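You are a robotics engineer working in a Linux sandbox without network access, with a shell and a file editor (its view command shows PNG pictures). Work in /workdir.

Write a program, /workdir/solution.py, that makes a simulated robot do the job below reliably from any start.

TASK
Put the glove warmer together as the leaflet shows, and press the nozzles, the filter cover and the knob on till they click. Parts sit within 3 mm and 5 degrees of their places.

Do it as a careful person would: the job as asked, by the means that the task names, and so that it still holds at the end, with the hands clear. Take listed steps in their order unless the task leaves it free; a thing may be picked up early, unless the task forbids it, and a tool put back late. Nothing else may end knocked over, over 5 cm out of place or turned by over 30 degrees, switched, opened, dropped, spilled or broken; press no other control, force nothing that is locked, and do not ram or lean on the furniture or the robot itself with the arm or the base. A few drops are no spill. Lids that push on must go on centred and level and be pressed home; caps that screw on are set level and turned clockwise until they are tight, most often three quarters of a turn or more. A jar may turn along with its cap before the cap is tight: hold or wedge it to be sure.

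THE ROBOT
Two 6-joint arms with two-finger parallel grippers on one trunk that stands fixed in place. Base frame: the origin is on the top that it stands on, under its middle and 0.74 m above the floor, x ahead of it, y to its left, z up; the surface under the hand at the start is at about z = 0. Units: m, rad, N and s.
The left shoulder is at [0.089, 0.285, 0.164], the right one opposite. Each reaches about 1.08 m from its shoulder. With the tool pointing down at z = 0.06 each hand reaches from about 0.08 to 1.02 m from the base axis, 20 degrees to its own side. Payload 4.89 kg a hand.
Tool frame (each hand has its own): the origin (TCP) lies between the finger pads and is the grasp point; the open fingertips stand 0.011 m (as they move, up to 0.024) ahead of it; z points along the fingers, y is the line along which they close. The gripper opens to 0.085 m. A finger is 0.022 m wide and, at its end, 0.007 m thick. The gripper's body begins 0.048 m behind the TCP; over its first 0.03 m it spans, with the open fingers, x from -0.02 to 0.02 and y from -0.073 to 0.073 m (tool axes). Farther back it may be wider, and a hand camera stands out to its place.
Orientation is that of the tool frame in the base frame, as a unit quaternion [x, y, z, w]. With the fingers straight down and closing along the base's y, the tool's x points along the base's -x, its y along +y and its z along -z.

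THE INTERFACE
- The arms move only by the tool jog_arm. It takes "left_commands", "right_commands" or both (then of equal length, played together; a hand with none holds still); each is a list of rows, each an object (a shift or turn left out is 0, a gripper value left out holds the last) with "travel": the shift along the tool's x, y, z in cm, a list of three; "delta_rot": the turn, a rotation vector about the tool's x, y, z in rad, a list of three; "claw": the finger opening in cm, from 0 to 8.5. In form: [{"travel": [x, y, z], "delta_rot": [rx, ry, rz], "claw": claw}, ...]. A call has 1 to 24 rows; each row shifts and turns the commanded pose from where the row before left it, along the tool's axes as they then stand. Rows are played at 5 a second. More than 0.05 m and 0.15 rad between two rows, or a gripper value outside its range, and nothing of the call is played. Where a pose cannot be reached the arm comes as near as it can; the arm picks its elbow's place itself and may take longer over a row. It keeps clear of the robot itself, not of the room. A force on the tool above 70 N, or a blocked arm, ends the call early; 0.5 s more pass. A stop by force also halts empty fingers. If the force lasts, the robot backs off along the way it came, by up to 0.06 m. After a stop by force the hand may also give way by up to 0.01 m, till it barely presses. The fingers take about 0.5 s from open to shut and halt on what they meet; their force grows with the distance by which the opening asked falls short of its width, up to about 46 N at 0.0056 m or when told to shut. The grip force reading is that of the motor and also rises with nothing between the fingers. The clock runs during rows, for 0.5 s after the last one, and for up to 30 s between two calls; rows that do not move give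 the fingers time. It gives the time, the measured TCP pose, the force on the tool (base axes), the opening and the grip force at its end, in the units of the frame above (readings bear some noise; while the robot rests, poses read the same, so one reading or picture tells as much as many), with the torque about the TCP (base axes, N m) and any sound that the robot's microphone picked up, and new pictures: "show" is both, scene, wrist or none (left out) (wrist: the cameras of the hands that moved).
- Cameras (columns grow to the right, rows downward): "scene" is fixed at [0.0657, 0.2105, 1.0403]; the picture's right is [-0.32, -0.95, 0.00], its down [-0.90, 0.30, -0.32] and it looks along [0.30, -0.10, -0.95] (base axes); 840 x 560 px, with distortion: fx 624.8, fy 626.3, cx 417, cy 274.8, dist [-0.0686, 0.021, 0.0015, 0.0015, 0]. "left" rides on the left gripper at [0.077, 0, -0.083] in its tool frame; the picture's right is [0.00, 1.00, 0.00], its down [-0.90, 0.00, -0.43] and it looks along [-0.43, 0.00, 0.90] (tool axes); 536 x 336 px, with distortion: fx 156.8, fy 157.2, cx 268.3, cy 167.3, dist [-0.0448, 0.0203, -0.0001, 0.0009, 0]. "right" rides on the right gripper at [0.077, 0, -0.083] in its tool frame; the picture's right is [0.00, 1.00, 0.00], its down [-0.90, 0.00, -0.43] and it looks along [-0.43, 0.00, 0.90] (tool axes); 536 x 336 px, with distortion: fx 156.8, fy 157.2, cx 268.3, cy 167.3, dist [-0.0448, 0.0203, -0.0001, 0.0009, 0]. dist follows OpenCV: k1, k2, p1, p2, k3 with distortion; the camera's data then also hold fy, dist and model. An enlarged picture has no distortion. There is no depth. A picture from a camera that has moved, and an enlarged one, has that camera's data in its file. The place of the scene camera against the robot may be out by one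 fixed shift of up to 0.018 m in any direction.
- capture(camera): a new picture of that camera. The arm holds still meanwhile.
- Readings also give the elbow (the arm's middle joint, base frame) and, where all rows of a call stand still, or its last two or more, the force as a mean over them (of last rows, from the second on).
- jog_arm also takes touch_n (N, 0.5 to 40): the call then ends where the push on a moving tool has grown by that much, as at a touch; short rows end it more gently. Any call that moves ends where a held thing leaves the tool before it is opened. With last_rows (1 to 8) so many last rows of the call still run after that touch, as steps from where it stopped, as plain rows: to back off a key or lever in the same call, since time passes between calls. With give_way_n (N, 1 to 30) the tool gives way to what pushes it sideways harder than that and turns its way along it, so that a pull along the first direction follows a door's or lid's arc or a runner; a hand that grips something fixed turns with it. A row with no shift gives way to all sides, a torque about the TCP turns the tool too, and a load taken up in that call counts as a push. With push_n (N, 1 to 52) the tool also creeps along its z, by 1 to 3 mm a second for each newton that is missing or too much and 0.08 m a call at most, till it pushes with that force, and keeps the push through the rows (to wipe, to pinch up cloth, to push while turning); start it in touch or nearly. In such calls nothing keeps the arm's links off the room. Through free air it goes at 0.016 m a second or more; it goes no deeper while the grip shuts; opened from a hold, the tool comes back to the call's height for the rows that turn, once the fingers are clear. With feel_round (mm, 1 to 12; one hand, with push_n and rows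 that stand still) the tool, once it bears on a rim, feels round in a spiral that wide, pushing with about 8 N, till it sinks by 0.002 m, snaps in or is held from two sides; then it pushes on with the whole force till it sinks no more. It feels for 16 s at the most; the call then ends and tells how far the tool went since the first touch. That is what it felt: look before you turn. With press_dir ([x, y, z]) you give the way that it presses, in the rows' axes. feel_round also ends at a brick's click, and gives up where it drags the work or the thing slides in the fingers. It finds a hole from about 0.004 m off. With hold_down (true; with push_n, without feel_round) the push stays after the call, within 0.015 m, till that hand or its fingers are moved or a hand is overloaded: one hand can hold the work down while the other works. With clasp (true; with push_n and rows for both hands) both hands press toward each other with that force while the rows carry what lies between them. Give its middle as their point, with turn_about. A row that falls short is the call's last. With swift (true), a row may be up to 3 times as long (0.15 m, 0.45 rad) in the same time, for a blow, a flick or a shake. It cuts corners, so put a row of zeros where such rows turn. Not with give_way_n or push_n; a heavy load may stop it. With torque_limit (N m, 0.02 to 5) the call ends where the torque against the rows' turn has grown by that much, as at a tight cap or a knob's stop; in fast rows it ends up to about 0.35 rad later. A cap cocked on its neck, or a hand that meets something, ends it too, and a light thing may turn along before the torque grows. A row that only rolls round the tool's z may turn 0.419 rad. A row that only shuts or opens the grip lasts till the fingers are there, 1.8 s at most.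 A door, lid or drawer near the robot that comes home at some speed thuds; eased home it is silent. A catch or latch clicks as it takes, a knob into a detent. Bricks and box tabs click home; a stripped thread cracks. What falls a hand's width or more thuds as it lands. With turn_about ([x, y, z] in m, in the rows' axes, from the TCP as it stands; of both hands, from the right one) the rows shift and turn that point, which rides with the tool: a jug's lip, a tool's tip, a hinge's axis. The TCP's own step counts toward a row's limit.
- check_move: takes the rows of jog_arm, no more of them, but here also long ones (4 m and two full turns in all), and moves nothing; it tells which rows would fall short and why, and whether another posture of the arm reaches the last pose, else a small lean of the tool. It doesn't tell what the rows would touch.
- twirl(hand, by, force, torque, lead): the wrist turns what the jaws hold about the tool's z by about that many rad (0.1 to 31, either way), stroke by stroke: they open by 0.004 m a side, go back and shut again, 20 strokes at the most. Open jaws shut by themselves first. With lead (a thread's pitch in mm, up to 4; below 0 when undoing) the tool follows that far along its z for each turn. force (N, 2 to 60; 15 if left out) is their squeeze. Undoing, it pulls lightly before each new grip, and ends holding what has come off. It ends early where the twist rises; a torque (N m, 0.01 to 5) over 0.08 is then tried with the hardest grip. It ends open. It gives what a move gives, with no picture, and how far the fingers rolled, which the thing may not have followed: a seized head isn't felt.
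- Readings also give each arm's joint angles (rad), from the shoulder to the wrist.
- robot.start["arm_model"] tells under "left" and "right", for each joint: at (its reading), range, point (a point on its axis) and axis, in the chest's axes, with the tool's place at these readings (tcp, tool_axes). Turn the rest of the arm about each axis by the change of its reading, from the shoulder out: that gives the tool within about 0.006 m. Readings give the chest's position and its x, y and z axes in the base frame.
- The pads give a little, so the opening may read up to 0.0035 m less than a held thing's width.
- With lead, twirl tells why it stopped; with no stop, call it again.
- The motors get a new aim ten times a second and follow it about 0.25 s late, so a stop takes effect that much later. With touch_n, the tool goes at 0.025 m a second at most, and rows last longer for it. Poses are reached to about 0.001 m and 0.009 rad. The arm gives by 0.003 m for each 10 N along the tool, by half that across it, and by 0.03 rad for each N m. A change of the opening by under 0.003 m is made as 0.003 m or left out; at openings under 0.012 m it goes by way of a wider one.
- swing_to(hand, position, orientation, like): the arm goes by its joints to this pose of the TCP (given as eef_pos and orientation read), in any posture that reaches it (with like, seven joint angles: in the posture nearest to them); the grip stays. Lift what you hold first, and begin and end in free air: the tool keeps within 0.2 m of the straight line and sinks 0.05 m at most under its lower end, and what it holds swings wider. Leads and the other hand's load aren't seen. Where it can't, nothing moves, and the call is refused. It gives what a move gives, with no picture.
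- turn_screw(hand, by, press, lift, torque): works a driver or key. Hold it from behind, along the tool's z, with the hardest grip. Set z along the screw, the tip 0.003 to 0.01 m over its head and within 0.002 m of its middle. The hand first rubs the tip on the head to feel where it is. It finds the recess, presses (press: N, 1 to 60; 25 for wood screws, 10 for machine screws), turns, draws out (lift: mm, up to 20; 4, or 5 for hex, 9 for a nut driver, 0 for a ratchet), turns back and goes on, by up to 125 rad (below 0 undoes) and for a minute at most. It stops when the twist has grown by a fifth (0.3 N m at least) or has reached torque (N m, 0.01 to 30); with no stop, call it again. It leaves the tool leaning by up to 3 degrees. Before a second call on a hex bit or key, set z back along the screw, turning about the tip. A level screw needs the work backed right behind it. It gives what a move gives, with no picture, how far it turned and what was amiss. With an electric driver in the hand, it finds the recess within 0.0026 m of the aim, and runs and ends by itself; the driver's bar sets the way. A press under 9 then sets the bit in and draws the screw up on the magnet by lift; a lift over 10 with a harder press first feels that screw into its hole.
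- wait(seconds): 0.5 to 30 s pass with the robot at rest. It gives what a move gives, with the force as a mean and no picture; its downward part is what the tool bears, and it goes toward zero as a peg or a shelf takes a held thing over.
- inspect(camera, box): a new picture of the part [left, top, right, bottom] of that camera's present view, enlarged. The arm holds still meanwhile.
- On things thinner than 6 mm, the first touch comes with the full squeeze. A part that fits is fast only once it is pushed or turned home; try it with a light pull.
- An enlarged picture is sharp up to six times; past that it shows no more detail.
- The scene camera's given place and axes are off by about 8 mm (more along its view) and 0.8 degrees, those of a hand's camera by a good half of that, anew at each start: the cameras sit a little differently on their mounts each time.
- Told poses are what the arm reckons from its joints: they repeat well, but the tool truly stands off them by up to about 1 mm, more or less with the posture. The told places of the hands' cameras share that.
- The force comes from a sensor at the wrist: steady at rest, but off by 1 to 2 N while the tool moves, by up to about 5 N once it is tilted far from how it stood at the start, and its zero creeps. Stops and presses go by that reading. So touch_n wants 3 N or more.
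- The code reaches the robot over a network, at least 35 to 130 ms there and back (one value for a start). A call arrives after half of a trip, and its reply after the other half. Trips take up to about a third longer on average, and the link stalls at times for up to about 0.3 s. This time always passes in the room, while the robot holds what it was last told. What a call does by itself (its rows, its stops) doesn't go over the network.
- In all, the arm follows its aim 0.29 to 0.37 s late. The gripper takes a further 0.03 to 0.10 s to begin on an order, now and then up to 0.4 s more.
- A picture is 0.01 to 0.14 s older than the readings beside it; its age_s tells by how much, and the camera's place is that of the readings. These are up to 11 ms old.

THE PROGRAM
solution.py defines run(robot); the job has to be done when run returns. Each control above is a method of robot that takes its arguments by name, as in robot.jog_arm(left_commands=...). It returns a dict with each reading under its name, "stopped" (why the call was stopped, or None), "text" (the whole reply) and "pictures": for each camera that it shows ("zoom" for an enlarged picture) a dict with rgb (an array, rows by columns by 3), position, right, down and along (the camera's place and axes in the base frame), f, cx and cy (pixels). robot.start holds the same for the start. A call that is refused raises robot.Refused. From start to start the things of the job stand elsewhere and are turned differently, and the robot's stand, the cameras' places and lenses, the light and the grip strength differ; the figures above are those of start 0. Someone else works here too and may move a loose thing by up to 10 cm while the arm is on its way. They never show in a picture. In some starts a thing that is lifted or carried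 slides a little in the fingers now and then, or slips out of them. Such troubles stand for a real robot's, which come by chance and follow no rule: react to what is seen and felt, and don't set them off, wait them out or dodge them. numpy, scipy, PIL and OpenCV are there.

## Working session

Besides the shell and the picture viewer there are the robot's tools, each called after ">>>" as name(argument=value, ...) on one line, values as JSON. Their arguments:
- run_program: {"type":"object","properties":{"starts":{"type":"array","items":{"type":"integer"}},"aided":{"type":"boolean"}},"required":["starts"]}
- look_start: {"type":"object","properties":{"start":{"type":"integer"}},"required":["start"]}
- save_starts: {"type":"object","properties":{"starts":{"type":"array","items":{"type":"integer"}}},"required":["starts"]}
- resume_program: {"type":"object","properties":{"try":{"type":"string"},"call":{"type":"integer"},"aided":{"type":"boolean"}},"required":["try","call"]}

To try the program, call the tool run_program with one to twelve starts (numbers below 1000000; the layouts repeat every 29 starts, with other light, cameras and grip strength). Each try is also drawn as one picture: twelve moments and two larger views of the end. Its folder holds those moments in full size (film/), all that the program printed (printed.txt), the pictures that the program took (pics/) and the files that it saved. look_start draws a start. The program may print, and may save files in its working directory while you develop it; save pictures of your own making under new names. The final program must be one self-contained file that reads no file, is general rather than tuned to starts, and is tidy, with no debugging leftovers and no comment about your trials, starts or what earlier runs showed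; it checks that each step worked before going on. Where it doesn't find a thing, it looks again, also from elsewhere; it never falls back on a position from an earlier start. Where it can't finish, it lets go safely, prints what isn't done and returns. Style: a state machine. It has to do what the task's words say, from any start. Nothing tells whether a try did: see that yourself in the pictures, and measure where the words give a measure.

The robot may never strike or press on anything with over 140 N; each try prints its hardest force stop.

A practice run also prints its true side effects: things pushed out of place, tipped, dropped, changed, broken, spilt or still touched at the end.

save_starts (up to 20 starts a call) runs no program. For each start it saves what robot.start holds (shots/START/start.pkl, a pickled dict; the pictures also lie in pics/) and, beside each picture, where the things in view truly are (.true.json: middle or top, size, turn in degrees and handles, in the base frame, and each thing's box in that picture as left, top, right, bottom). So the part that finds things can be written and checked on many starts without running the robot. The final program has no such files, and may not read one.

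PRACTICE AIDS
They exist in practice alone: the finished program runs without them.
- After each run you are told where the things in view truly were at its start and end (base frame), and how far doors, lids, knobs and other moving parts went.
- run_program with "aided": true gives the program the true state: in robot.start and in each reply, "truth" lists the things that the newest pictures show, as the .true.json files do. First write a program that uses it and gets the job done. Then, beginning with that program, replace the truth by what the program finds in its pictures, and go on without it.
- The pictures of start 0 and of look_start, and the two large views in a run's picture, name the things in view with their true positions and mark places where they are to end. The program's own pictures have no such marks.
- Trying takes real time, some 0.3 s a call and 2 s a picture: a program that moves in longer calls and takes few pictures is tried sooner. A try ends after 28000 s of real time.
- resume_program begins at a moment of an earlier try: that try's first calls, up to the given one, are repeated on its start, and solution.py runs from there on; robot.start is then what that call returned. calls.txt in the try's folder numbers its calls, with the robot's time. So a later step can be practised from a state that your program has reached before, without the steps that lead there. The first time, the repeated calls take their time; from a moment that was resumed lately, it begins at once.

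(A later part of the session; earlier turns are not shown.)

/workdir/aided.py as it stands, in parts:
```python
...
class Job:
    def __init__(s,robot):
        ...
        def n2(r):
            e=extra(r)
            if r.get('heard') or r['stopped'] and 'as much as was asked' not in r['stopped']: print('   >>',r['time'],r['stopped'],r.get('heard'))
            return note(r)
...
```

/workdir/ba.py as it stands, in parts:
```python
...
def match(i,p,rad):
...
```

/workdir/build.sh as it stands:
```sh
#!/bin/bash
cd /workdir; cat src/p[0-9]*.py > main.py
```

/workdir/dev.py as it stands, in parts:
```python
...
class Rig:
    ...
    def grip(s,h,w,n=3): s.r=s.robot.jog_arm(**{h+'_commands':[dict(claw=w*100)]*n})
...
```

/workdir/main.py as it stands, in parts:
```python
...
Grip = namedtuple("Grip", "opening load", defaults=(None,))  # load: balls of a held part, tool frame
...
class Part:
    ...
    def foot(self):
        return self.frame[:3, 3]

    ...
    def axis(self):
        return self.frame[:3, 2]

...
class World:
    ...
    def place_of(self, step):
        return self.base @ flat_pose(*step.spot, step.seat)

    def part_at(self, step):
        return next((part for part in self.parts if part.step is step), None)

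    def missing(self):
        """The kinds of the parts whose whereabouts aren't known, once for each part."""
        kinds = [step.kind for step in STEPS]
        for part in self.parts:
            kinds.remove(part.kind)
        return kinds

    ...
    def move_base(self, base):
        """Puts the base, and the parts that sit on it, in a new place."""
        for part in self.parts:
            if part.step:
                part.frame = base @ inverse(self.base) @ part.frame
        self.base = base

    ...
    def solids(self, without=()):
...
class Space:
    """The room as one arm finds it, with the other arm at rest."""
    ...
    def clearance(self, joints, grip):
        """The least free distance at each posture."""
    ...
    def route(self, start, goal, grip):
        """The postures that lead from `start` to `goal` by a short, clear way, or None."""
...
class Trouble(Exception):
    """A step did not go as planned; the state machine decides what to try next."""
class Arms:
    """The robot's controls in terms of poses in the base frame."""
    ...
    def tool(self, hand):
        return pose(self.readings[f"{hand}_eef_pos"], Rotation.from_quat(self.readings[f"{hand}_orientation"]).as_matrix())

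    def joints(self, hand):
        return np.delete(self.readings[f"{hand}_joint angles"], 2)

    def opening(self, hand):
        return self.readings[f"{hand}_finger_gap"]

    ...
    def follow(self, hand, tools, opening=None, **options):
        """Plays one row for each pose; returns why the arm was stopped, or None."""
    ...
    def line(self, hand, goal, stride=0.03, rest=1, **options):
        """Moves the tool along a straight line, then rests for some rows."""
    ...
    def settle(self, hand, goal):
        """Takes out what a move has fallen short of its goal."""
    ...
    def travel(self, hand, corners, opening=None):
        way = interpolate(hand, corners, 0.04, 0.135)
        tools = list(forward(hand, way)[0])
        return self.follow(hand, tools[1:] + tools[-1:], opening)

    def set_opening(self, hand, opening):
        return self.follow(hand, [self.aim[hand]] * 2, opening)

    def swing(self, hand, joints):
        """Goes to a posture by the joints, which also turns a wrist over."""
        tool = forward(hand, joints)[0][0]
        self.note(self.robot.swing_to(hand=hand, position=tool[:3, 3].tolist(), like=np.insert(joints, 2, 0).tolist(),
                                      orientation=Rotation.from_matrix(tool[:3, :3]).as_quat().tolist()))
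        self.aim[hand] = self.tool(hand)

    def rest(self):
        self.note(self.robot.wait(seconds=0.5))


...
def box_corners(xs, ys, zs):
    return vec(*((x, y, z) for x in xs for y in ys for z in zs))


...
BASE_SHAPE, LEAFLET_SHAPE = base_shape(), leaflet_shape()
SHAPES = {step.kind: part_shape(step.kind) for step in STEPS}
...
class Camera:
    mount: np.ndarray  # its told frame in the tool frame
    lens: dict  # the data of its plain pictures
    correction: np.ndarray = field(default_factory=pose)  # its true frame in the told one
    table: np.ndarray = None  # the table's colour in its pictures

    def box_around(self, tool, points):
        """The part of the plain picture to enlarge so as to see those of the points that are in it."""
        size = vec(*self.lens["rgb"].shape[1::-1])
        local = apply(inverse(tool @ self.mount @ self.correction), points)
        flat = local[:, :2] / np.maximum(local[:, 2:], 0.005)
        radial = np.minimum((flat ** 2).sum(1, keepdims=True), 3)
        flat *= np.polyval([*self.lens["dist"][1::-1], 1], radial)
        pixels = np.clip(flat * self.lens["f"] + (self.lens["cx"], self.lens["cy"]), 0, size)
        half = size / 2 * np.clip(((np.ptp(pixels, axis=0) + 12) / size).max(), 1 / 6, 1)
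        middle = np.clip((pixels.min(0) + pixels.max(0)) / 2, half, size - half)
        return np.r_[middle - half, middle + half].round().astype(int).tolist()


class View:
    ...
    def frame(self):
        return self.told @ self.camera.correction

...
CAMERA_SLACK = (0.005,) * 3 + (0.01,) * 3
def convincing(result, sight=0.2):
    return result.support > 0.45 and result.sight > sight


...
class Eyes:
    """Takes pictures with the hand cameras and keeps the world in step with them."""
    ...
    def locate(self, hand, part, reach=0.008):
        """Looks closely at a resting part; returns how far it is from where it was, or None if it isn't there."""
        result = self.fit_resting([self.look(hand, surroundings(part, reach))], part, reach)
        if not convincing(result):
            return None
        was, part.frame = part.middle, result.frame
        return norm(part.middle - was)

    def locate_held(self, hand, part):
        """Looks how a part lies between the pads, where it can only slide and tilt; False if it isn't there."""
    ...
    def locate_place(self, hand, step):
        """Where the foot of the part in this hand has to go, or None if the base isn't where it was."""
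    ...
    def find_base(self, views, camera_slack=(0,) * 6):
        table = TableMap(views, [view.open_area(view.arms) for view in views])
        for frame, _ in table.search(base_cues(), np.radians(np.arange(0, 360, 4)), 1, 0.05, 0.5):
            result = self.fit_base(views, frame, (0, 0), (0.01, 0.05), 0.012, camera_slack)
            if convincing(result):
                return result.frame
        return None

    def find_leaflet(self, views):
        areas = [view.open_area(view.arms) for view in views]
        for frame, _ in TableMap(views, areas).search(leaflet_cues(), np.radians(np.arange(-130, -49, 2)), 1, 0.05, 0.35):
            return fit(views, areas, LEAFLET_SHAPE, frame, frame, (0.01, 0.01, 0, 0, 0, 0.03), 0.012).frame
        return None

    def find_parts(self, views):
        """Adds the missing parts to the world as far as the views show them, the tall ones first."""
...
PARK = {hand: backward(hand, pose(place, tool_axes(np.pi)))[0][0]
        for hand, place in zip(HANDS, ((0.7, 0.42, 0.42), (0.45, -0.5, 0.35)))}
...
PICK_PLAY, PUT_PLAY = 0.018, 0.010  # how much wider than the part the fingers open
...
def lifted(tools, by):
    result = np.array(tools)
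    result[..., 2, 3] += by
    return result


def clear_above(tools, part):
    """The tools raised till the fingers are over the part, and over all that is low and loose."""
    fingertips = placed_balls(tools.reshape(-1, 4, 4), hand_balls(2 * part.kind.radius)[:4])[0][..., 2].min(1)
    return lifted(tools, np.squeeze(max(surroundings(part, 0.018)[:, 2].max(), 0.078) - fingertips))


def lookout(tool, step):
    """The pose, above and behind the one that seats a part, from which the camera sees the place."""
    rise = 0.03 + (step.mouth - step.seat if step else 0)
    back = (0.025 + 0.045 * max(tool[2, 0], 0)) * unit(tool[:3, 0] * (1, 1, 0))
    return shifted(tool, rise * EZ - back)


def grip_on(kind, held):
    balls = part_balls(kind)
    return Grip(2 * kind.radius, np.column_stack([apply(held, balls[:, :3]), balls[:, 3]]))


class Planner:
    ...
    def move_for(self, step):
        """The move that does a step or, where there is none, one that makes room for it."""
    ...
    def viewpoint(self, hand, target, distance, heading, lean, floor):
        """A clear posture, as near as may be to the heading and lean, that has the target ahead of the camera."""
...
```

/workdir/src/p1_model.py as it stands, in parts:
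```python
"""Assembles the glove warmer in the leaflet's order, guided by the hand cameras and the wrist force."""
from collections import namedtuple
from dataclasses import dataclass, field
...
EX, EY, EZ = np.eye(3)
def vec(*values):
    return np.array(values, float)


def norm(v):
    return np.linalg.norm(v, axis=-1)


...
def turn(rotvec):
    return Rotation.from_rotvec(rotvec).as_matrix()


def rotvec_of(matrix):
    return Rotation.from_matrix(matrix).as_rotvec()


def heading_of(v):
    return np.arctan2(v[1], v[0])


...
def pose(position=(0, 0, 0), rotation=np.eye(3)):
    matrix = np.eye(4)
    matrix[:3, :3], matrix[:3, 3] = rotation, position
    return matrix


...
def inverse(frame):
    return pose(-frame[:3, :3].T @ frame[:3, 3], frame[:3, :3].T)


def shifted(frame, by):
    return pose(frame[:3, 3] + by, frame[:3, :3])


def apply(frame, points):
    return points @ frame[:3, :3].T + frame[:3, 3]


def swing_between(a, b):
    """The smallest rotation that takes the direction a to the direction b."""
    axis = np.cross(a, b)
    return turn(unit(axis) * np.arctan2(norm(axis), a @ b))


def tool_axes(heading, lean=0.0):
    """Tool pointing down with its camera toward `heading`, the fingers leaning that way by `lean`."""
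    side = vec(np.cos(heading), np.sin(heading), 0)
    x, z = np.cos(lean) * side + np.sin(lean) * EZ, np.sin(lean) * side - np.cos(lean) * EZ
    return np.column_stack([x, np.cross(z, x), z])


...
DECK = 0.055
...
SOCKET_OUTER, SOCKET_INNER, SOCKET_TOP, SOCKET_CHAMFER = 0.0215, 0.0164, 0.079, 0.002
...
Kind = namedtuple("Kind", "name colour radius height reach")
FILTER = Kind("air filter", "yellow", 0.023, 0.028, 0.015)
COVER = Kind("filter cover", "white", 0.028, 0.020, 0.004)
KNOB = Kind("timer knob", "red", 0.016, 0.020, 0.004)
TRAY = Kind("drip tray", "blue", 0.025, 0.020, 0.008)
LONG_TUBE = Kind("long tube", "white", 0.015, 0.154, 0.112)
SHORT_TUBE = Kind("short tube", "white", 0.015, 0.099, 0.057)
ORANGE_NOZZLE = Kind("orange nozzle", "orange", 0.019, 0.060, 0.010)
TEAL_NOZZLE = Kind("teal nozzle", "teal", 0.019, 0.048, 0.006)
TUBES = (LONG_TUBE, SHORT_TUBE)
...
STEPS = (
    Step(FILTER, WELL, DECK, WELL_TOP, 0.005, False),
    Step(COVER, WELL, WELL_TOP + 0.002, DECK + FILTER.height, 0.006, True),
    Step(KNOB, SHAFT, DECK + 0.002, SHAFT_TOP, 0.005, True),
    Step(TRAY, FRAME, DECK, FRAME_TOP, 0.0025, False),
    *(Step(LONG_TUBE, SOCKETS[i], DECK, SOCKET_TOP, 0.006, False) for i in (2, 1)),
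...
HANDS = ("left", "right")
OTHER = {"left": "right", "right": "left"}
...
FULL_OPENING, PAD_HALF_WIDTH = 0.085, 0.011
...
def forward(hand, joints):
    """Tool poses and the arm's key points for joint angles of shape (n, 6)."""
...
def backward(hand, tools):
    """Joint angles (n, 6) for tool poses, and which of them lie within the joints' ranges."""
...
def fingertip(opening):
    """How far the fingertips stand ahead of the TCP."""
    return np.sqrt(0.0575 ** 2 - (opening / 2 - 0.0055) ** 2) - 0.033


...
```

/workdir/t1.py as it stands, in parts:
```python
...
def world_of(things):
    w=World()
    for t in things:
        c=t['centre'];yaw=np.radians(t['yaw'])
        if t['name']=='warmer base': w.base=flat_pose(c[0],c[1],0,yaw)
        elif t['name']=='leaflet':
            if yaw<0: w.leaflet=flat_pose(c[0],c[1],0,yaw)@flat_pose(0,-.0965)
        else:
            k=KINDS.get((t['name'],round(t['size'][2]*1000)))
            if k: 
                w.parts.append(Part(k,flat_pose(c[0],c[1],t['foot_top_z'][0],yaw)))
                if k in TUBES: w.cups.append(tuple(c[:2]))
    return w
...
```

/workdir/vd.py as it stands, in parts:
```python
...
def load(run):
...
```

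View /workdir/w/a.png

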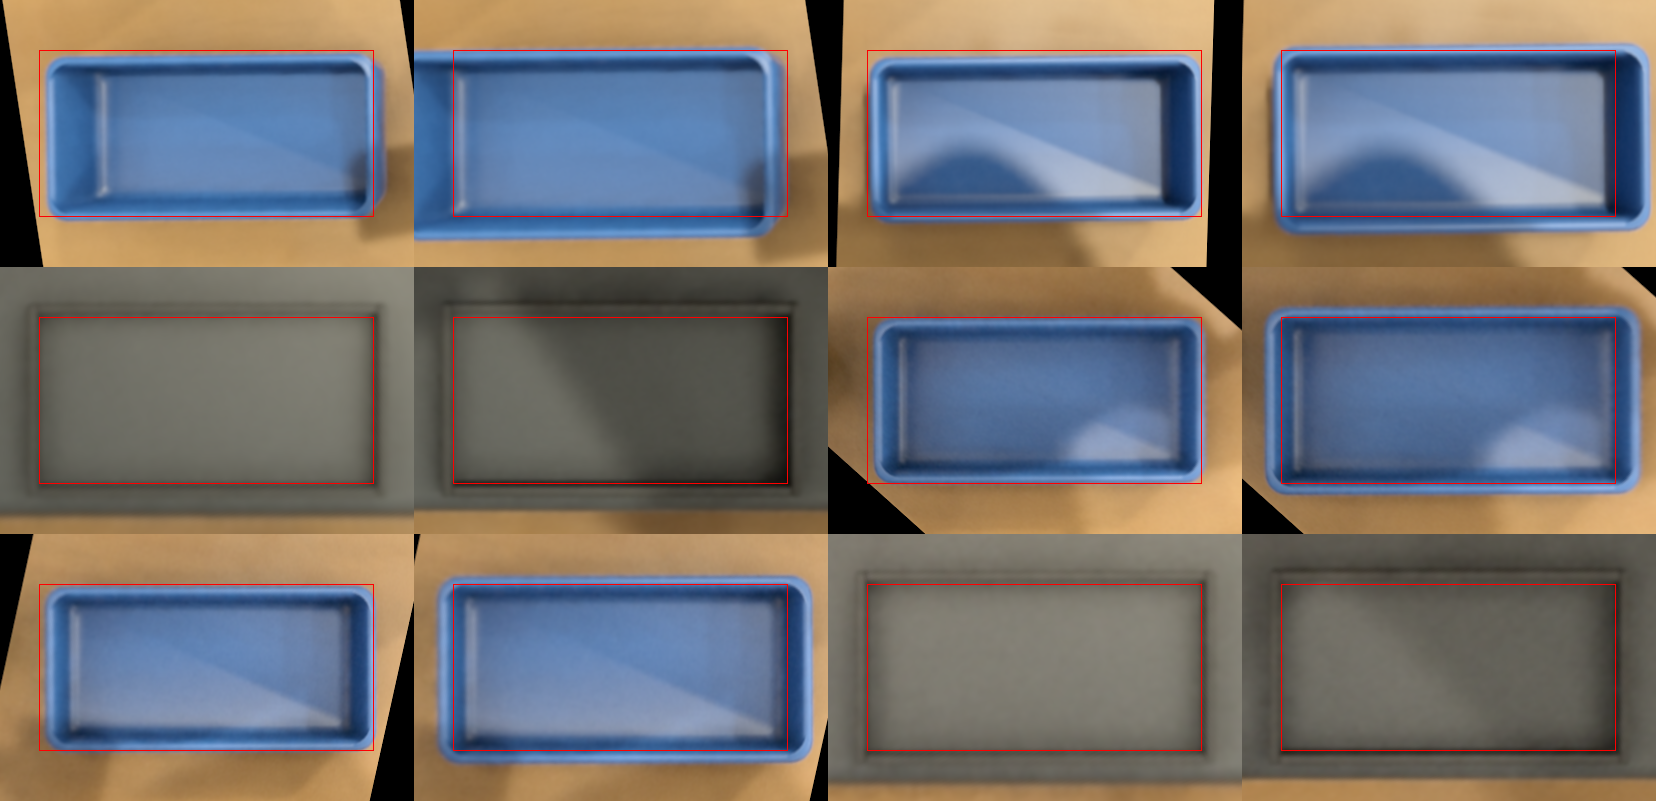

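```bash
cd /workdir; cat > src/p7_job.py <<'E'


# ---------------------------------------------------------------------------------------------
# The job
# ---------------------------------------------------------------------------------------------
# Views of the table from above all that stands on it: (x, y) looked at, heading and lean in degrees.
OVERVIEW = (((0.3, -0.24), 230, 0), ((0.3, -0.08), 260, 0), ((0.3, 0.08), 270, 0), ((0.3, 0.24), 270, 0),
            ((0.3, 0.44), 270, 0))
SECOND_LOOK = {"right": (((0.42, -0.3), 300, 0), ((0.2, -0.2), 160, 0), ((0.4, -0.05), 200, 10), ((0.3, 0.1), 160, 10)),
               "left": (((0.42, 0.5), 290, 0), ((0.25, 0.52), 200, 0), ((0.4, 0.28), 160, 10), ((0.24, 0.25), 180, 0))}
# Views of the base that tell how a camera is mounted: x on the base, distance, heading and lean.
MOUNTING_VIEWS = ((0, 0.27, 180, 10), (0.06, 0.17, 200, 0), (0.05, 0.19, 100, 45), (-0.03, 0.18, 20, 10), (-0.02, 0.2, 280, 40))
OVER_LEAFLET, OVER_TUBES, OVER_SMALL_PARTS = 0.28, 0.17, 0.07
TOUCH, FIRM_TOUCH, PRESS_IN_GRIP, PRESS_ON_TOP = 4, 7, 35, 60  # N
MOST_TROUBLES = 12  # for one step


class State(Enum):
    WAKE = auto()
    SURVEY = auto()
    CALIBRATE = auto()
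    PLAN = auto()
    SEARCH = auto()
    APPROACH = auto()
    GRASP = auto()
    CARRY = auto()
    ALIGN = auto()
    INSERT = auto()
    PRESS = auto()
    RELEASE = auto()
    VERIFY = auto()
    PRESS_TOP = auto()
    RECOVER = auto()
    FINISH = auto()
    DONE = auto()


class Job:
    """The state machine: each state is a method that does its share and returns the next state."""

    def __init__(self, robot):
        self.refusal, self.arms, self.world = robot.Refused, Arms(robot), World()
        self.eyes, self.planner = Eyes(self.arms, self.world), Planner(self.world)
        self.move = None
        self.held = None  # the frame of the part in the tool frame, while it is held
        self.goal = None  # the tool pose that seats it
        self.troubles, self.misses = Counter(), 0

    def run(self):
        state = State.WAKE
        while state is not State.DONE:
            try:
                state = getattr(self, state.name.lower())()
            except (Trouble, self.refusal) as trouble:
                print(f"{state.name.lower()}: {trouble}")
                self.troubles[self.next_step()] += 1
                state = State.RECOVER if self.troubles[self.next_step()] < MOST_TROUBLES else State.FINISH

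    # Helpers -----------------------------------------------------------------------------------
    def is_done(self, step):
        part = self.world.part_at(step)
        return part is not None and (part.clicked or not step.clicks)

    def next_step(self):
        return next((step for step in STEPS if not self.is_done(step)), None)

    def go(self, hand, goal, grip=Grip(FULL_OPENING), floor=0.0):
        """Takes a hand to a posture by a clear way."""
        start, carried = self.arms.joints(hand), [self.move.part] if grip.load is not None else []
        if np.abs(goal - start).max() < 0.01:
            return
        space = Space(hand, self.world.solids(carried), self.arms.joints(OTHER[hand]), floor)
        way = space.route(start, goal, grip)
        if way is None:
            self.planner.shunned[hand].append(goal)
            raise Trouble("there is no clear way")
        stopped = self.arms.travel(hand, way, None if carried else grip.opening)
        if stopped or np.abs(goal - self.arms.joints(hand)).max() > 0.1:
            self.planner.shunned[hand].append(goal)
            raise Trouble(stopped or "the arm fell short")

    def reach(self, tool, grip):
        self.go(self.move.hand, backward(self.move.hand, tool)[0][0], grip)

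    def park(self, hand, floor=0.0):
        self.go(hand, PARK[hand], floor=floor)

    def view_of(self, hand, target, distance, heading, lean, points, floor):
        """A list of the view from a viewpoint, empty if there is no room for it."""
        posture = self.planner.viewpoint(hand, target, distance, heading, lean, floor)
        if posture is None:
            return []
        self.park(OTHER[hand], floor)
        self.go(hand, posture, floor=floor)
        return [self.eyes.look(hand, points)]

    def table_views(self, hand, viewpoints, distance, floor):
        return [view for (x, y), heading, lean in viewpoints for view in self.view_of(
            hand, vec(x, y, 0), distance, heading, lean, box_corners((x - 0.22, x + 0.26), (y - 0.16, y + 0.16), (0,)), floor)]

    def follow_part(self):
        """Checks that the held part is still between the fingers, and notes where it is now."""
        hand, part = self.move.hand, self.move.part
        if self.arms.opening(hand) < 2 * part.kind.radius - 0.008:
            raise Trouble(f"the {part.kind.name} isn't between the fingers")
        part.frame = self.arms.tool(hand) @ self.held

    def press_down(self, hand, most, deepest):
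        """Presses down, step by step, till it clicks or the force or the depth is reached."""
        arms = self.arms
        arms.clicked = False
        start, at_rest = arms.tool(hand), arms.force(hand)
        for _ in range(40):
            push, moved = arms.force(hand) - at_rest, (arms.tool(hand) - start)[:3, 3]
            if arms.clicked or push[2] > most or -moved[2] > deepest:
                break
            sideways = np.clip(0.00005 * push - 0.7 * moved, -0.001, 0.001) * (1, 1, 0)
            aim = shifted(arms.aim[hand], sideways - 0.002 * EZ)
            if arms.follow(hand, [aim] * 2):
                break
            arms.aim[hand] = aim
        return arms.clicked

    # States ------------------------------------------------------------------------------------
    def wake(self):
        for hand in HANDS:
            self.arms.line(hand, lifted(self.arms.aim[hand], max(0.42 - self.arms.aim[hand][2, 3], 0)))
        for hand in HANDS:
            if np.abs(backward(hand, self.arms.tool(hand))[0][0] - self.arms.joints(hand))[:5].max() > 0.3:
                self.arms.swing(hand, PARK[hand])
        return State.SURVEY

    def survey(self):
        world = self.world
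        viewpoints = SECOND_LOOK["right"] + OVERVIEW if self.troubles else OVERVIEW
        views = self.table_views("right", viewpoints, 0.42, OVER_LEAFLET)
        world.base, world.leaflet = self.eyes.find_base(views, CAMERA_SLACK), self.eyes.find_leaflet(views)
        if world.base is None or world.leaflet is None:
            raise Trouble("the base or the leaflet isn't in sight")
        self.eyes.find_parts(views)
        return State.CALIBRATE

    def calibrate(self):
        world = self.world
        for hand, slack in (("right", (0.005, 0.03)), ("left", (0.001, 0.003))):
            floor = OVER_TUBES if any(kind in TUBES for kind in world.missing()) else OVER_SMALL_PARTS
            corners = apply(world.base, box_corners((-0.14, 0.14), (-0.065, 0.065), (DECK, SOCKET_TOP)))
            views = [view for x, *viewpoint in MOUNTING_VIEWS
                     for view in self.view_of(hand, apply(world.base, vec(x, 0, DECK)), *viewpoint, corners, floor)]
            result = self.eyes.fit_base(views, world.base, (0, 0), slack, 0.012, CAMERA_SLACK)
            if len(views) < 3 or not convincing(result):
                raise Trouble("the base doesn't look as it should")
            world.move_base(result.frame)
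        self.calibrated = True
        return State.PLAN

    def plan(self):
        step = self.next_step()
        if step is None:
            return State.FINISH
        if self.world.part_at(step):
            return State.PRESS_TOP
        if self.world.missing():
            return State.SEARCH
        self.move, self.misses = self.planner.move_for(step), 0
        if self.move is None:
            raise Trouble(f"there is no room to take the {step.kind.name}")
        return State.APPROACH

    def search(self):
        for hand in HANDS:
            if self.move and hand == self.move.hand:
                self.eyes.find_parts([self.eyes.look(hand)])
        for hand, viewpoints in (*SECOND_LOOK.items(), ("right", OVERVIEW)):
            if self.world.missing():
                self.eyes.find_parts(self.table_views(hand, viewpoints, 0.33, OVER_TUBES))
        if self.world.missing():
            raise Trouble(f"the {self.world.missing()[0].name} isn't in sight")
        return State.PLAN

    def approach(self):
        _, hand, part, _, _, pick, _ = self.move
        self.park(OTHER[hand])
        self.reach(clear_above(part.frame @ pick, part), Grip(2 * part.kind.radius + PICK_PLAY))
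        planned = part.middle
        for _ in range(12):
            moved = self.eyes.locate(hand, part)
            if moved is None:
                self.world.parts.remove(part)
                return State.SEARCH
            if moved < 0.002:
                return State.GRASP if norm(part.middle - planned) < 0.008 else State.PLAN
        raise Trouble(f"the {part.kind.name} doesn't lie still")

    def grasp(self):
        arms, hand, part = self.arms, self.move.hand, self.move.part
        tool = part.frame @ self.move.pick
        above = clear_above(tool, part)
        arms.line(hand, above, opening=2 * part.kind.radius + PICK_PLAY)
        stopped = arms.line(hand, tool, 0.005, touch_n=FIRM_TOUCH)
        if stopped and norm((arms.tool(hand) - tool)[:3, 3]) > 0.004:
            raise Trouble(f"something is in the fingers' way to the {part.kind.name}")
        arms.settle(hand, tool)
        arms.set_opening(hand, 0)
        if abs(arms.opening(hand) - 2 * part.kind.radius) > 0.005:
            raise Trouble(f"the fingers haven't taken the {part.kind.name}")
        self.held = inverse(arms.tool(hand)) @ part.frame
        self.held[1, 3] -= apply(self.held, part.kind.reach * EZ)[1]
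        if arms.line(hand, above, 0.012):
            raise Trouble(f"the {part.kind.name} didn't come along")
        return State.CARRY

    def carry(self):
        self.follow_part()
        move = self.move
        place = self.world.place_of(move.step) if move.step else move.place
        self.reach(lookout(place @ move.put, move.step), grip_on(move.part.kind, self.held))
        return State.ALIGN

    def align(self):
        _, hand, part, step, place, _, _ = self.move
        self.arms.rest()
        self.follow_part()
        if step:
            place = self.eyes.locate_place(hand, step)
            if place is None:
                raise Trouble("the base isn't where it was")
        if not self.eyes.locate_held(hand, part):
            raise Trouble(f"the {part.kind.name} can't be made out between the fingers")
        self.held = inverse(self.arms.tool(hand)) @ part.frame
        axes = swing_between(part.axis, EZ) @ part.frame[:3, :3]
        if part.kind is TRAY:
            axes = turn(wrap(2 * (heading_of(place[:3, 0]) - heading_of(axes[:, 0]))) / 2 * EZ) @ axes
        self.goal = pose(place[:3, 3], axes) @ inverse(self.held)
        return State.INSERT

    def insert(self):
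        arms, hand, step = self.arms, self.move.hand, self.move.step
        depth, proud = (step.mouth - step.seat, step.proud) if step else (0.004, 0.006)
        arms.line(hand, lifted(self.goal, depth + 0.015), rest=0)
        arms.line(hand, lifted(self.goal, depth + 0.004), 0.006, rest=2)
        arms.settle(hand, lifted(self.goal, depth + 0.004))
        for force in (TOUCH, FIRM_TOUCH):
            arms.line(hand, lifted(self.goal, -0.004), 0.002, rest=0, touch_n=force)
            self.follow_part()
            if (arms.tool(hand) - self.goal)[2, 3] < proud:
                return State.PRESS if step and step.clicks else State.RELEASE
        arms.line(hand, lifted(arms.tool(hand), 0.02))
        self.misses += 1
        if self.misses > 3:
            raise Trouble(f"the {self.move.part.kind.name} doesn't go in")
        return State.CARRY

    def press(self):
        hand = self.move.hand
        proud = (self.arms.tool(hand) - self.goal)[2, 3]
        self.move.part.clicked = self.press_down(hand, PRESS_IN_GRIP, max(proud, 0) + 0.003)
        self.arms.line(hand, self.arms.tool(hand), 0.003, rest=2)
        return State.RELEASE

    def release(self):
        _, hand, part, step, _, _, _ = self.move
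        self.follow_part()
        self.arms.set_opening(hand, 2 * part.kind.radius + PUT_PLAY)
        part.frame, part.step, self.held = self.goal @ self.held, step, None
        self.arms.line(hand, clear_above(self.goal, part), 0.02)
        return State.VERIFY

    def verify(self):
        _, hand, part, step, _, _, _ = self.move
        if self.eyes.locate(hand, part, 0.005) is None:
            raise Trouble(f"the {part.kind.name} isn't where it was put")
        if step and norm((part.frame - self.world.place_of(step))[:2, 3]) > 0.003:
            raise Trouble(f"the {part.kind.name} is off its place")
        return State.PLAN

    def press_top(self):
        arms, hand, part = self.arms, self.move.hand, self.move.part
        top = part.foot + (part.kind.height + fingertip(0)) * EZ
        tool = pose(top, tool_axes(heading_of(self.goal[:3, 0])))
        arms.line(hand, lifted(tool, 0.04), opening=0)
        arms.line(hand, lifted(tool, 0.013), rest=2)
        arms.settle(hand, lifted(tool, 0.013))
        arms.line(hand, lifted(tool, -0.004), 0.002, rest=0, touch_n=TOUCH)
        part.clicked = self.press_down(hand, PRESS_ON_TOP, part.step.proud + 0.002)
        arms.line(hand, lifted(tool, 0.04), 0.01)
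        if not part.clicked:
            raise Trouble(f"the {part.kind.name} hasn't clicked")
        return State.PLAN

    def recover(self):
        return State.FINISH

    def finish(self):
        print("not done:", [step.kind.name for step in STEPS if not self.is_done(step)])
        if self.next_step() is None:
            for hand in HANDS:
                self.park(hand)
        return State.DONE


def run(robot):
    Job(robot).run()
E
sed -i 's/^from collections import namedtuple/from collections import Counter, namedtuple/' src/p1_model.py; ./build.sh
cat > devrun.py <<'E'
"""Development harness: logs states, fits and (if aided) errors against the truth; records replies for replay."""
import pickle,time,traceback,sys,importlib
import numpy as np
import main as M
from main import *
KINDS={('air filter',28):FILTER,('filter cover',20):COVER,('timer knob',20):KNOB,('drip tray',20):TRAY,('long tube',154):LONG_TUBE,('short tube',99):SHORT_TUBE,('nozzle',60):ORANGE_NOZZLE,('nozzle',48):TEAL_NOZZLE}
def r1(v,k=1000): return ' '.join(f'{x*k:.1f}' for x in np.ravel(v))
class Rec:
    def __init__(s,robot): s.r=robot; s.start=robot.start; s.Refused=robot.Refused; s.log=[('start',{},dict(robot.start))]; s.truth=robot.start.get('truth') or []; s.time=0
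    def __getattr__(s,name):
        def call(**kw):
            r=getattr(s.r,name)(**kw); s.log.append((name,kw,dict(r)))
            if r.get('pictures') and r.get('truth') is not None: s.truth=r['truth']
            s.time=r.get('time',s.time)
            if r.get('heard') or r.get('stopped') and 'as much as was asked' not in r['stopped']: print('   >>',len(s.log)-1,s.time,r.get('stopped'),r.get('heard'))
            return r
        return call
class End(BaseException): pass
class Replay:
    class Refused(Exception): pass
    def __init__(s,log): s.log=log; s.start=log[0][2]; s.i=0
    def __getattr__(s,name):
        def call(**kw):
            s.i+=1
            if s.i>=len(s.log) or s.log[s.i][0]!=name: raise End(f'replay ends at {s.i}')
            return s.log[s.i][2]
        return call
def instrument(job,rec,keep=None):
    e=job.eyes; fp,fb,lk=e.fit_part,e.fit_base,e.look
    def look(*a): v=lk(*a); v.truth=rec.truth; v.call=len(rec.log)-1; return v
    def fit_part(views,part,pivot,slack,reach,sunk=-1):
        f=fp(views,part,pivot,slack,reach,sunk); p=Part(part.kind,f.frame); v=views[-1]
        T=[t for u in views for t in u.truth if t['name'] in part.kind.name]; t=min(T,key=lambda t:norm(t['centre']-p.middle)) if T else None
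        if keep is not None: keep.append((v.call,views,SHAPES[part.kind]._replace(sunk=sunk),part.frame,f))
        if len(views)==1 or f.support>.4: print(f'    #{v.call} {part.kind.name} sup {f.support:.2f} sight {f.sight:.2f} moved {r1(pivot[:3,:3].T@(p.middle-part.middle))} tilt {np.degrees(np.arccos(min(1,p.axis[2]))):.1f}'+(f' | err {r1(p.middle-t["centre"])} tilt {t["tilt"]}' if t else ''))
        return f
    def fit_base(views,base,spot,*a):
        f=fb(views,base,spot,*a); v=views[-1]; T=[t for t in v.truth if t['name']=='warmer base']; s=vec(*spot,0)
        if keep is not None: keep.append((v.call,views,BASE_SHAPE,base,f))
        print(f'    #{v.call} base({len(views)}) sup {f.support:.2f} sight {f.sight:.2f} moved {r1((apply(f.frame,s)-apply(base,s))[:2])} yaw {np.degrees(heading_of(f.frame[:3,0])):.2f}'+(f' | err {r1(f.frame[:2,3]-T[0]["centre"][:2])} yaw {T[0]["yaw"]}' if T else '')+(f' cam {r1(v.camera.correction[:3,3])} {r1(rotvec_of(v.camera.correction[:3,:3]),57.3)}' if len(views)>1 else ''))
        return f
    e.look,e.fit_part,e.fit_base=look,fit_part,fit_base
    def wrap(name):
        f=getattr(job,name)
        def g():
            n=len(rec.log); t=time.process_time(); out=f(); m=job.move; a=job.arms; x=''
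            if name=='plan' and out is State.APPROACH: x=f'== {m.part.kind.name} {m.hand} cost {m.cost:.1f} lean {np.degrees(np.arcsin(m.pick[2,0])):.0f} pick {np.degrees(heading_of((m.part.frame@m.pick)[:3,0])):.0f} put {np.degrees(heading_of((m.place@m.put)[:3,0])):.0f} at {m.part.foot.round(3)} {"" if m.step else "ASIDE"}'
            if name=='grasp': x=f'gap {a.opening(m.hand)}'
            if name in('insert','press'): x=f'off {r1((a.tool(m.hand)-job.goal)[:3,3])} rot {r1(rotvec_of(a.tool(m.hand)[:3,:3]@job.goal[:3,:3].T),57.3)} F {a.force(m.hand).round(1)} -> {out.name}'
            if x or name not in('approach','carry','align','release','verify') or time.process_time()-t>3: print(f'{name} [{n}-{len(rec.log)-1}] t={rec.time} cpu {time.process_time()-t:.1f} {x}')
            return out
        setattr(job,name,g)
    for s in State:
        if hasattr(job,s.name.lower()): wrap(s.name.lower())
    pd=job.press_down
    def press_down(hand,*a):
        n=len(rec.log); out=pd(hand,*a); R=[r for _,_,r in rec.log[n-1:]]; p0=np.array(R[0][hand+'_eef_pos'])
        k=max(range(len(R)),key=lambda i:R[i][hand+'_force'][2]); print('    peak',R[k][hand+'_force'],'at',r1(R[k][hand+'_eef_pos']-p0),'end',r1(R[-1][hand+'_eef_pos']-p0),len(R),out); return out
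    job.press_down=press_down
def run(robot):
    rec=Rec(robot); job=Job(rec); instrument(job,rec)
    try: job.run()
    except Exception: print(traceback.format_exc()[-1500:])
    pickle.dump(rec.log,open('log.pkl','wb'))
    print('\n'*1500+'.')
def replay(run,keep=None):
    import glob
    rec=Rec(Replay(pickle.load(open(glob.glob(f'/workdir/runs/{run}*/log.pkl')[0],'rb')))); job=Job(rec); instrument(job,rec,keep)
    try: job.run()
    except End as e: print(e)
    return job,rec
E
cat > solution.py <<'E'
import sys
sys.path.insert(0,'/workdir')
from devrun import run
E
cat > pr.sh <<'E'
#!/bin/bash
for d in /workdir/runs/$1*; do echo "##### $d"; grep -v '^\s*$' $d/printed.txt | if [ -n "$2" ]; then grep -E "$2"; else cat; fi; done
E
chmod +x pr.sh; python -c "import devrun"
```

```text
(no output)
```

>>> run_program(starts=[4,17], aided=true)

```text
start 4: the program ran to its end; ended at 47 s after 28 calls; force stops 0; side effects: none; picture: runs/015_start4/film.png
truly, at the start (base frame, m): warmer base middle [0.261, 0.149, 0.04], turned -79.0 degrees; short tube middle [0.215, 0.386, 0.056], turned -94.0 degrees; long tube middle [0.413, 0.371, 0.083], turned -94.0 degrees; long tube middle [0.347, 0.376, 0.083], turned -94.0 degrees; short tube middle [0.281, 0.381, 0.056], turned -94.0 degrees; air filter middle [0.232, 0.515, 0.014], turned -91.0 degrees; drip tray middle [0.419, -0.068, 0.01], turned -92.0 degrees; nozzle middle [0.111, -0.095, 0.024], turned -122.0 degrees; nozzle middle [0.191, -0.056, 0.03], turned -62.0 degrees; nozzle middle [0.312, -0.141, 0.03], turned -90.0 degrees; nozzle middle [0.291, -0.072, 0.024], turned -77.0 degrees; filter cover middle [0.37, 0.519, 0.01], turned -68.0 degrees; timer knob middle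 [0.484, -0.132, 0.01], turned -111.0 degrees; leaflet middle [0.569, 0.142, 0.133], turned -89.0 degrees; tube holder middle [0.314, 0.379, 0.011], turned -94.0 degrees; leaflet middle [0.851, 0.15, 0.133], turned 90.0 degrees
truly, at the end (base frame, m): warmer base middle [0.261, 0.149, 0.04], turned -79.0 degrees; short tube middle [0.215, 0.386, 0.056], turned -94.0 degrees; long tube middle [0.413, 0.371, 0.083], turned -94.0 degrees; long tube middle [0.347, 0.376, 0.083], turned -94.0 degrees; short tube middle [0.281, 0.381, 0.056], turned -94.0 degrees; drip tray middle [0.419, -0.068, 0.01], turned -92.0 degrees; nozzle middle [0.111, -0.095, 0.024], turned -122.0 degrees; nozzle middle [0.191, -0.056, 0.03], turned -62.0 degrees; nozzle middle [0.312, -0.141, 0.03], turned -90.0 degrees; nozzle middle [0.291, -0.072, 0.024], turned -77.0 degrees; filter cover middle [0.37, 0.519, 0.01], turned -68.0 degrees; timer knob middle [0.484, -0.132, 0.01], turned -111.0 degrees; tube holder middle [0.314, 0.379, 0.011], turned -94.0 degrees; leaflet middle [0.569, 0.142, 0.133], turned -89.0 degrees
 0.0 | err -1.4 0.3 0.0 tilt 0
    #15 orange nozzle sup 0.90 sight 1.00 moved 2.5 -0.7 0.0 tilt 0.0 | err -1.5 0.3 0.0 tilt 0
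    #15 teal nozzle sup 0.91 sight 1.00 moved -2.0 0.3 0.0 tilt 0.0 | err -1.0 0.3 0.0 tilt 0
    #15 teal nozzle sup 0.98 sight 1.00 moved -5.9 1.5 0.0 tilt 0.0 | err -0.9 0.5 0.0 tilt 0
    #15 air filter sup 0.76 sight 0.68 moved -1.6 4.9 0.0 tilt 0.0 | err -1.6 1.9 0.0 tilt 0
    #15 air filter sup 0.41 sight 0.61 moved 6.1 4.3 0.0 tilt 0.0 | err -5.9 29.3 0.0 tilt 0
    #15 drip tray sup 0.53 sight 1.00 moved -1.5 0.8 0.0 tilt 0.0 | err -4.5 0.8 0.0 tilt 0
    #15 timer knob sup 0.86 sight 1.00 moved -1.5 1.0 0.0 tilt 0.0 | err -1.5 1.0 0.0 tilt 0
survey [3-15] t=18.5 cpu 5.0 
calibrate: there is no clear way
recover [29-28] t=47.2 cpu 0.0 
not done: ['air filter', 'filter cover', 'timer knob', 'drip tray', 'long tube', 'long tube', 'short tube', 'short tube', 'orange nozzle', 'orange nozzle', 'teal nozzle', 'teal nozzle']
finish [29-28] t=47.2 cpu 0.0 




























































































































































































































































































































































































































































































































































































































































































































































































































































































































































































































































































































































































































































































































































































































































































































































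.

start 17: the program ran to its end; ended at 51 s after 28 calls; force stops 0; side effects: none; picture: runs/015_start17/film.png
truly, at the start (base frame, m): warmer base middle [0.323, 0.16, 0.04], turned -97.0 degrees; short tube middle [0.23, 0.392, 0.056], turned -89.0 degrees; long tube middle [0.428, 0.396, 0.083], turned -89.0 degrees; long tube middle [0.362, 0.395, 0.083], turned -89.0 degrees; short tube middle [0.296, 0.394, 0.056], turned -89.0 degrees; air filter middle [0.264, 0.518, 0.014], turned -58.0 degrees; drip tray middle [0.472, -0.076, 0.01], turned -61.0 degrees; nozzle middle [0.138, -0.134, 0.024], turned -65.0 degrees; nozzle middle [0.107, -0.038, 0.03], turned -102.0 degrees; nozzle middle [0.319, -0.13, 0.03], turned -64.0 degrees; nozzle middle [0.343, -0.061, 0.024], turned -97.0 degrees; filter cover middle [0.383, 0.519, 0.01], turned -83.0 degrees; timer knob middle [0.408, -0.183, 0.01], turned -74.0 degrees
truly, at the end (base frame, m): warmer base middle [0.323, 0.16, 0.04], turned -97.0 degrees; short tube middle [0.23, 0.392, 0.056], turned -89.0 degrees; long tube middle [0.428, 0.396, 0.083], turned -89.0 degrees; long tube middle [0.362, 0.395, 0.083], turned -89.0 degrees; short tube middle [0.296, 0.394, 0.056], turned -89.0 degrees; air filter middle [0.264, 0.518, 0.014], turned -58.0 degrees; drip tray middle [0.472, -0.076, 0.01], turned -61.0 degrees; nozzle middle [0.138, -0.134, 0.024], turned -65.0 degrees; nozzle middle [0.107, -0.038, 0.03], turned -102.0 degrees; nozzle middle [0.319, -0.13, 0.03], turned -64.0 degrees; nozzle middle [0.343, -0.061, 0.024], turned -97.0 degrees; filter cover middle [0.383, 0.519, 0.01], turned -83.0 degrees; timer knob middle [0.408, -0.183, 0.01], turned -74.0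 degrees; tube holder middle [0.329, 0.394, 0.011], turned -89.0 degrees; leaflet middle [0.603, 0.25, 0.133], turned -96.0 degrees
lt 0.0 | err -0.3 0.5 0.0 tilt 0
    #15 teal nozzle sup 0.99 sight 1.00 moved -6.7 2.7 0.0 tilt 0.0 | err -0.7 0.7 0.0 tilt 0
    #15 teal nozzle sup 0.81 sight 1.00 moved -1.1 0.2 0.0 tilt 0.0 | err -0.1 1.2 0.0 tilt 0
    #15 air filter sup 0.76 sight 0.64 moved 4.4 0.0 0.0 tilt 0.0 | err 0.4 2.0 0.0 tilt 0
    #15 air filter sup 0.50 sight 0.42 moved 1.0 -5.6 0.0 tilt 0.0 | err -3.0 28.4 0.0 tilt 0
    #15 drip tray sup 0.58 sight 1.00 moved -0.7 0.4 0.0 tilt 0.0 | err -0.7 0.4 0.0 tilt 0
    #15 filter cover sup 0.65 sight 0.10 moved -2.3 6.4 0.0 tilt 0.0 | err 2.7 15.4 0.0 tilt 0
    #15 timer knob sup 0.76 sight 1.00 moved -1.8 1.9 0.0 tilt 0.0 | err -1.8 0.9 0.0 tilt 0
survey [4-15] t=22.1 cpu 4.9 
calibrate: there is no clear way
recover [29-28] t=51.2 cpu 0.0 
not done: ['air filter', 'filter cover', 'timer knob', 'drip tray', 'long tube', 'long tube', 'short tube', 'short tube', 'orange nozzle', 'orange nozzle', 'teal nozzle', 'teal nozzle']
finish [29-28] t=51.2 cpu 0.0 






















































































































































































































































































































































































































































































































































































































































































































































































































































































































































































































































































































































































































































































































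





































































































































































































































.
```

```bash
cd /workdir; python - <<'E'
s=open('devrun.py').read()
s=s.replace('''    try: job.run()
    except Exception: print(traceback.format_exc()[-1500:])
    pickle.dump(rec.log,open('log.pkl','wb'))
    print('\\n'*1500+'.')''','''    import contextlib
    with open('log.txt','w') as f, contextlib.redirect_stdout(f):
        try: job.run()
        except Exception: print(traceback.format_exc()[-1500:])
    pickle.dump(rec.log,open('log.pkl','wb'))
    print(''.join([l for l in open('log.txt') if re.match(r'[a-z_]+: |not done|\\w*Error',l)][-6:])[-500:])''').replace('import pickle,','import re,pickle,')
open('devrun.py','w').write(s)
E
sed -i 's/printed.txt/log.txt/' pr.sh
cat > r1.py <<'E'
from devrun import *
import io,contextlib
o=Space.route
def route(s,a,b,g):
    r=o(s,a,b,g); print(s.hand,a.round(2),b.round(2),s.clearance(np.array([a,b]),g).round(3),forward(s.hand,b)[0][0][:3,3].round(2),None if r is None else len(r),file=sys.stderr); return r
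Space.route=route
with contextlib.redirect_stdout(io.StringIO()): replay('015_start4')
E
python r1.py
```

```text
left [-0.19 -0.06  1.44  1.38  1.57 -0.19] [-0.21  0.35  0.96  1.32  1.57 -0.21] [0.061 0.061] [0.7  0.42 0.42] 2
right [0.25 0.1  1.28 1.38 1.57 0.25] [ 0.33 -0.34  1.87  1.54  1.57 -0.55] [0.061 0.046] [ 0.35 -0.18  0.34] 2
right [ 0.32 -0.34  1.87  1.54  1.57 -0.55] [ 0.74 -0.06  1.65  1.6   1.57 -0.65] [0.046 0.046] [ 0.31 -0.    0.34] 2
right [ 0.74 -0.06  1.65  1.59  1.57 -0.65] [ 0.96  0.28  1.27  1.55  1.57 -0.61] [0.045 0.018] [0.3  0.16 0.34] 2
right [ 0.96  0.28  1.27  1.55  1.57 -0.61] [ 0.92  0.2   1.47  1.95  1.36 -0.62] [0.018 0.029] [0.3  0.2  0.34] 2
right [ 0.92  0.2   1.47  1.95  1.36 -0.62] [0.82 0.42 1.35 1.65 1.44 0.81] [0.03  0.064] [0.37 0.15 0.23] 2
right [0.82 0.42 1.35 1.64 1.45 0.81] [0.86 0.35 1.7  2.05 1.57 0.51] [0.064 0.053] [0.34 0.12 0.14] 2
right [0.86 0.35 1.7  2.05 1.57 0.51] [ 0.48 -0.02  2.42  2.57  1.07  1.92] [0.053 0.025] [ 0.29 -0.02  0.11] 2
right [ 0.48 -0.02  2.42  2.56  1.07  1.91] [ 1.09  0.17  2.02  2.35  1.61 -2.93] [0.025 0.016] [0.2  0.11 0.14] 3
right [ 1.09  0.16  2.02  2.35  1.6  -2.94] [0.93 0.98 0.66 1.12 1.45 0.21] [0.017 0.028] [0.35 0.25 0.12] None
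```

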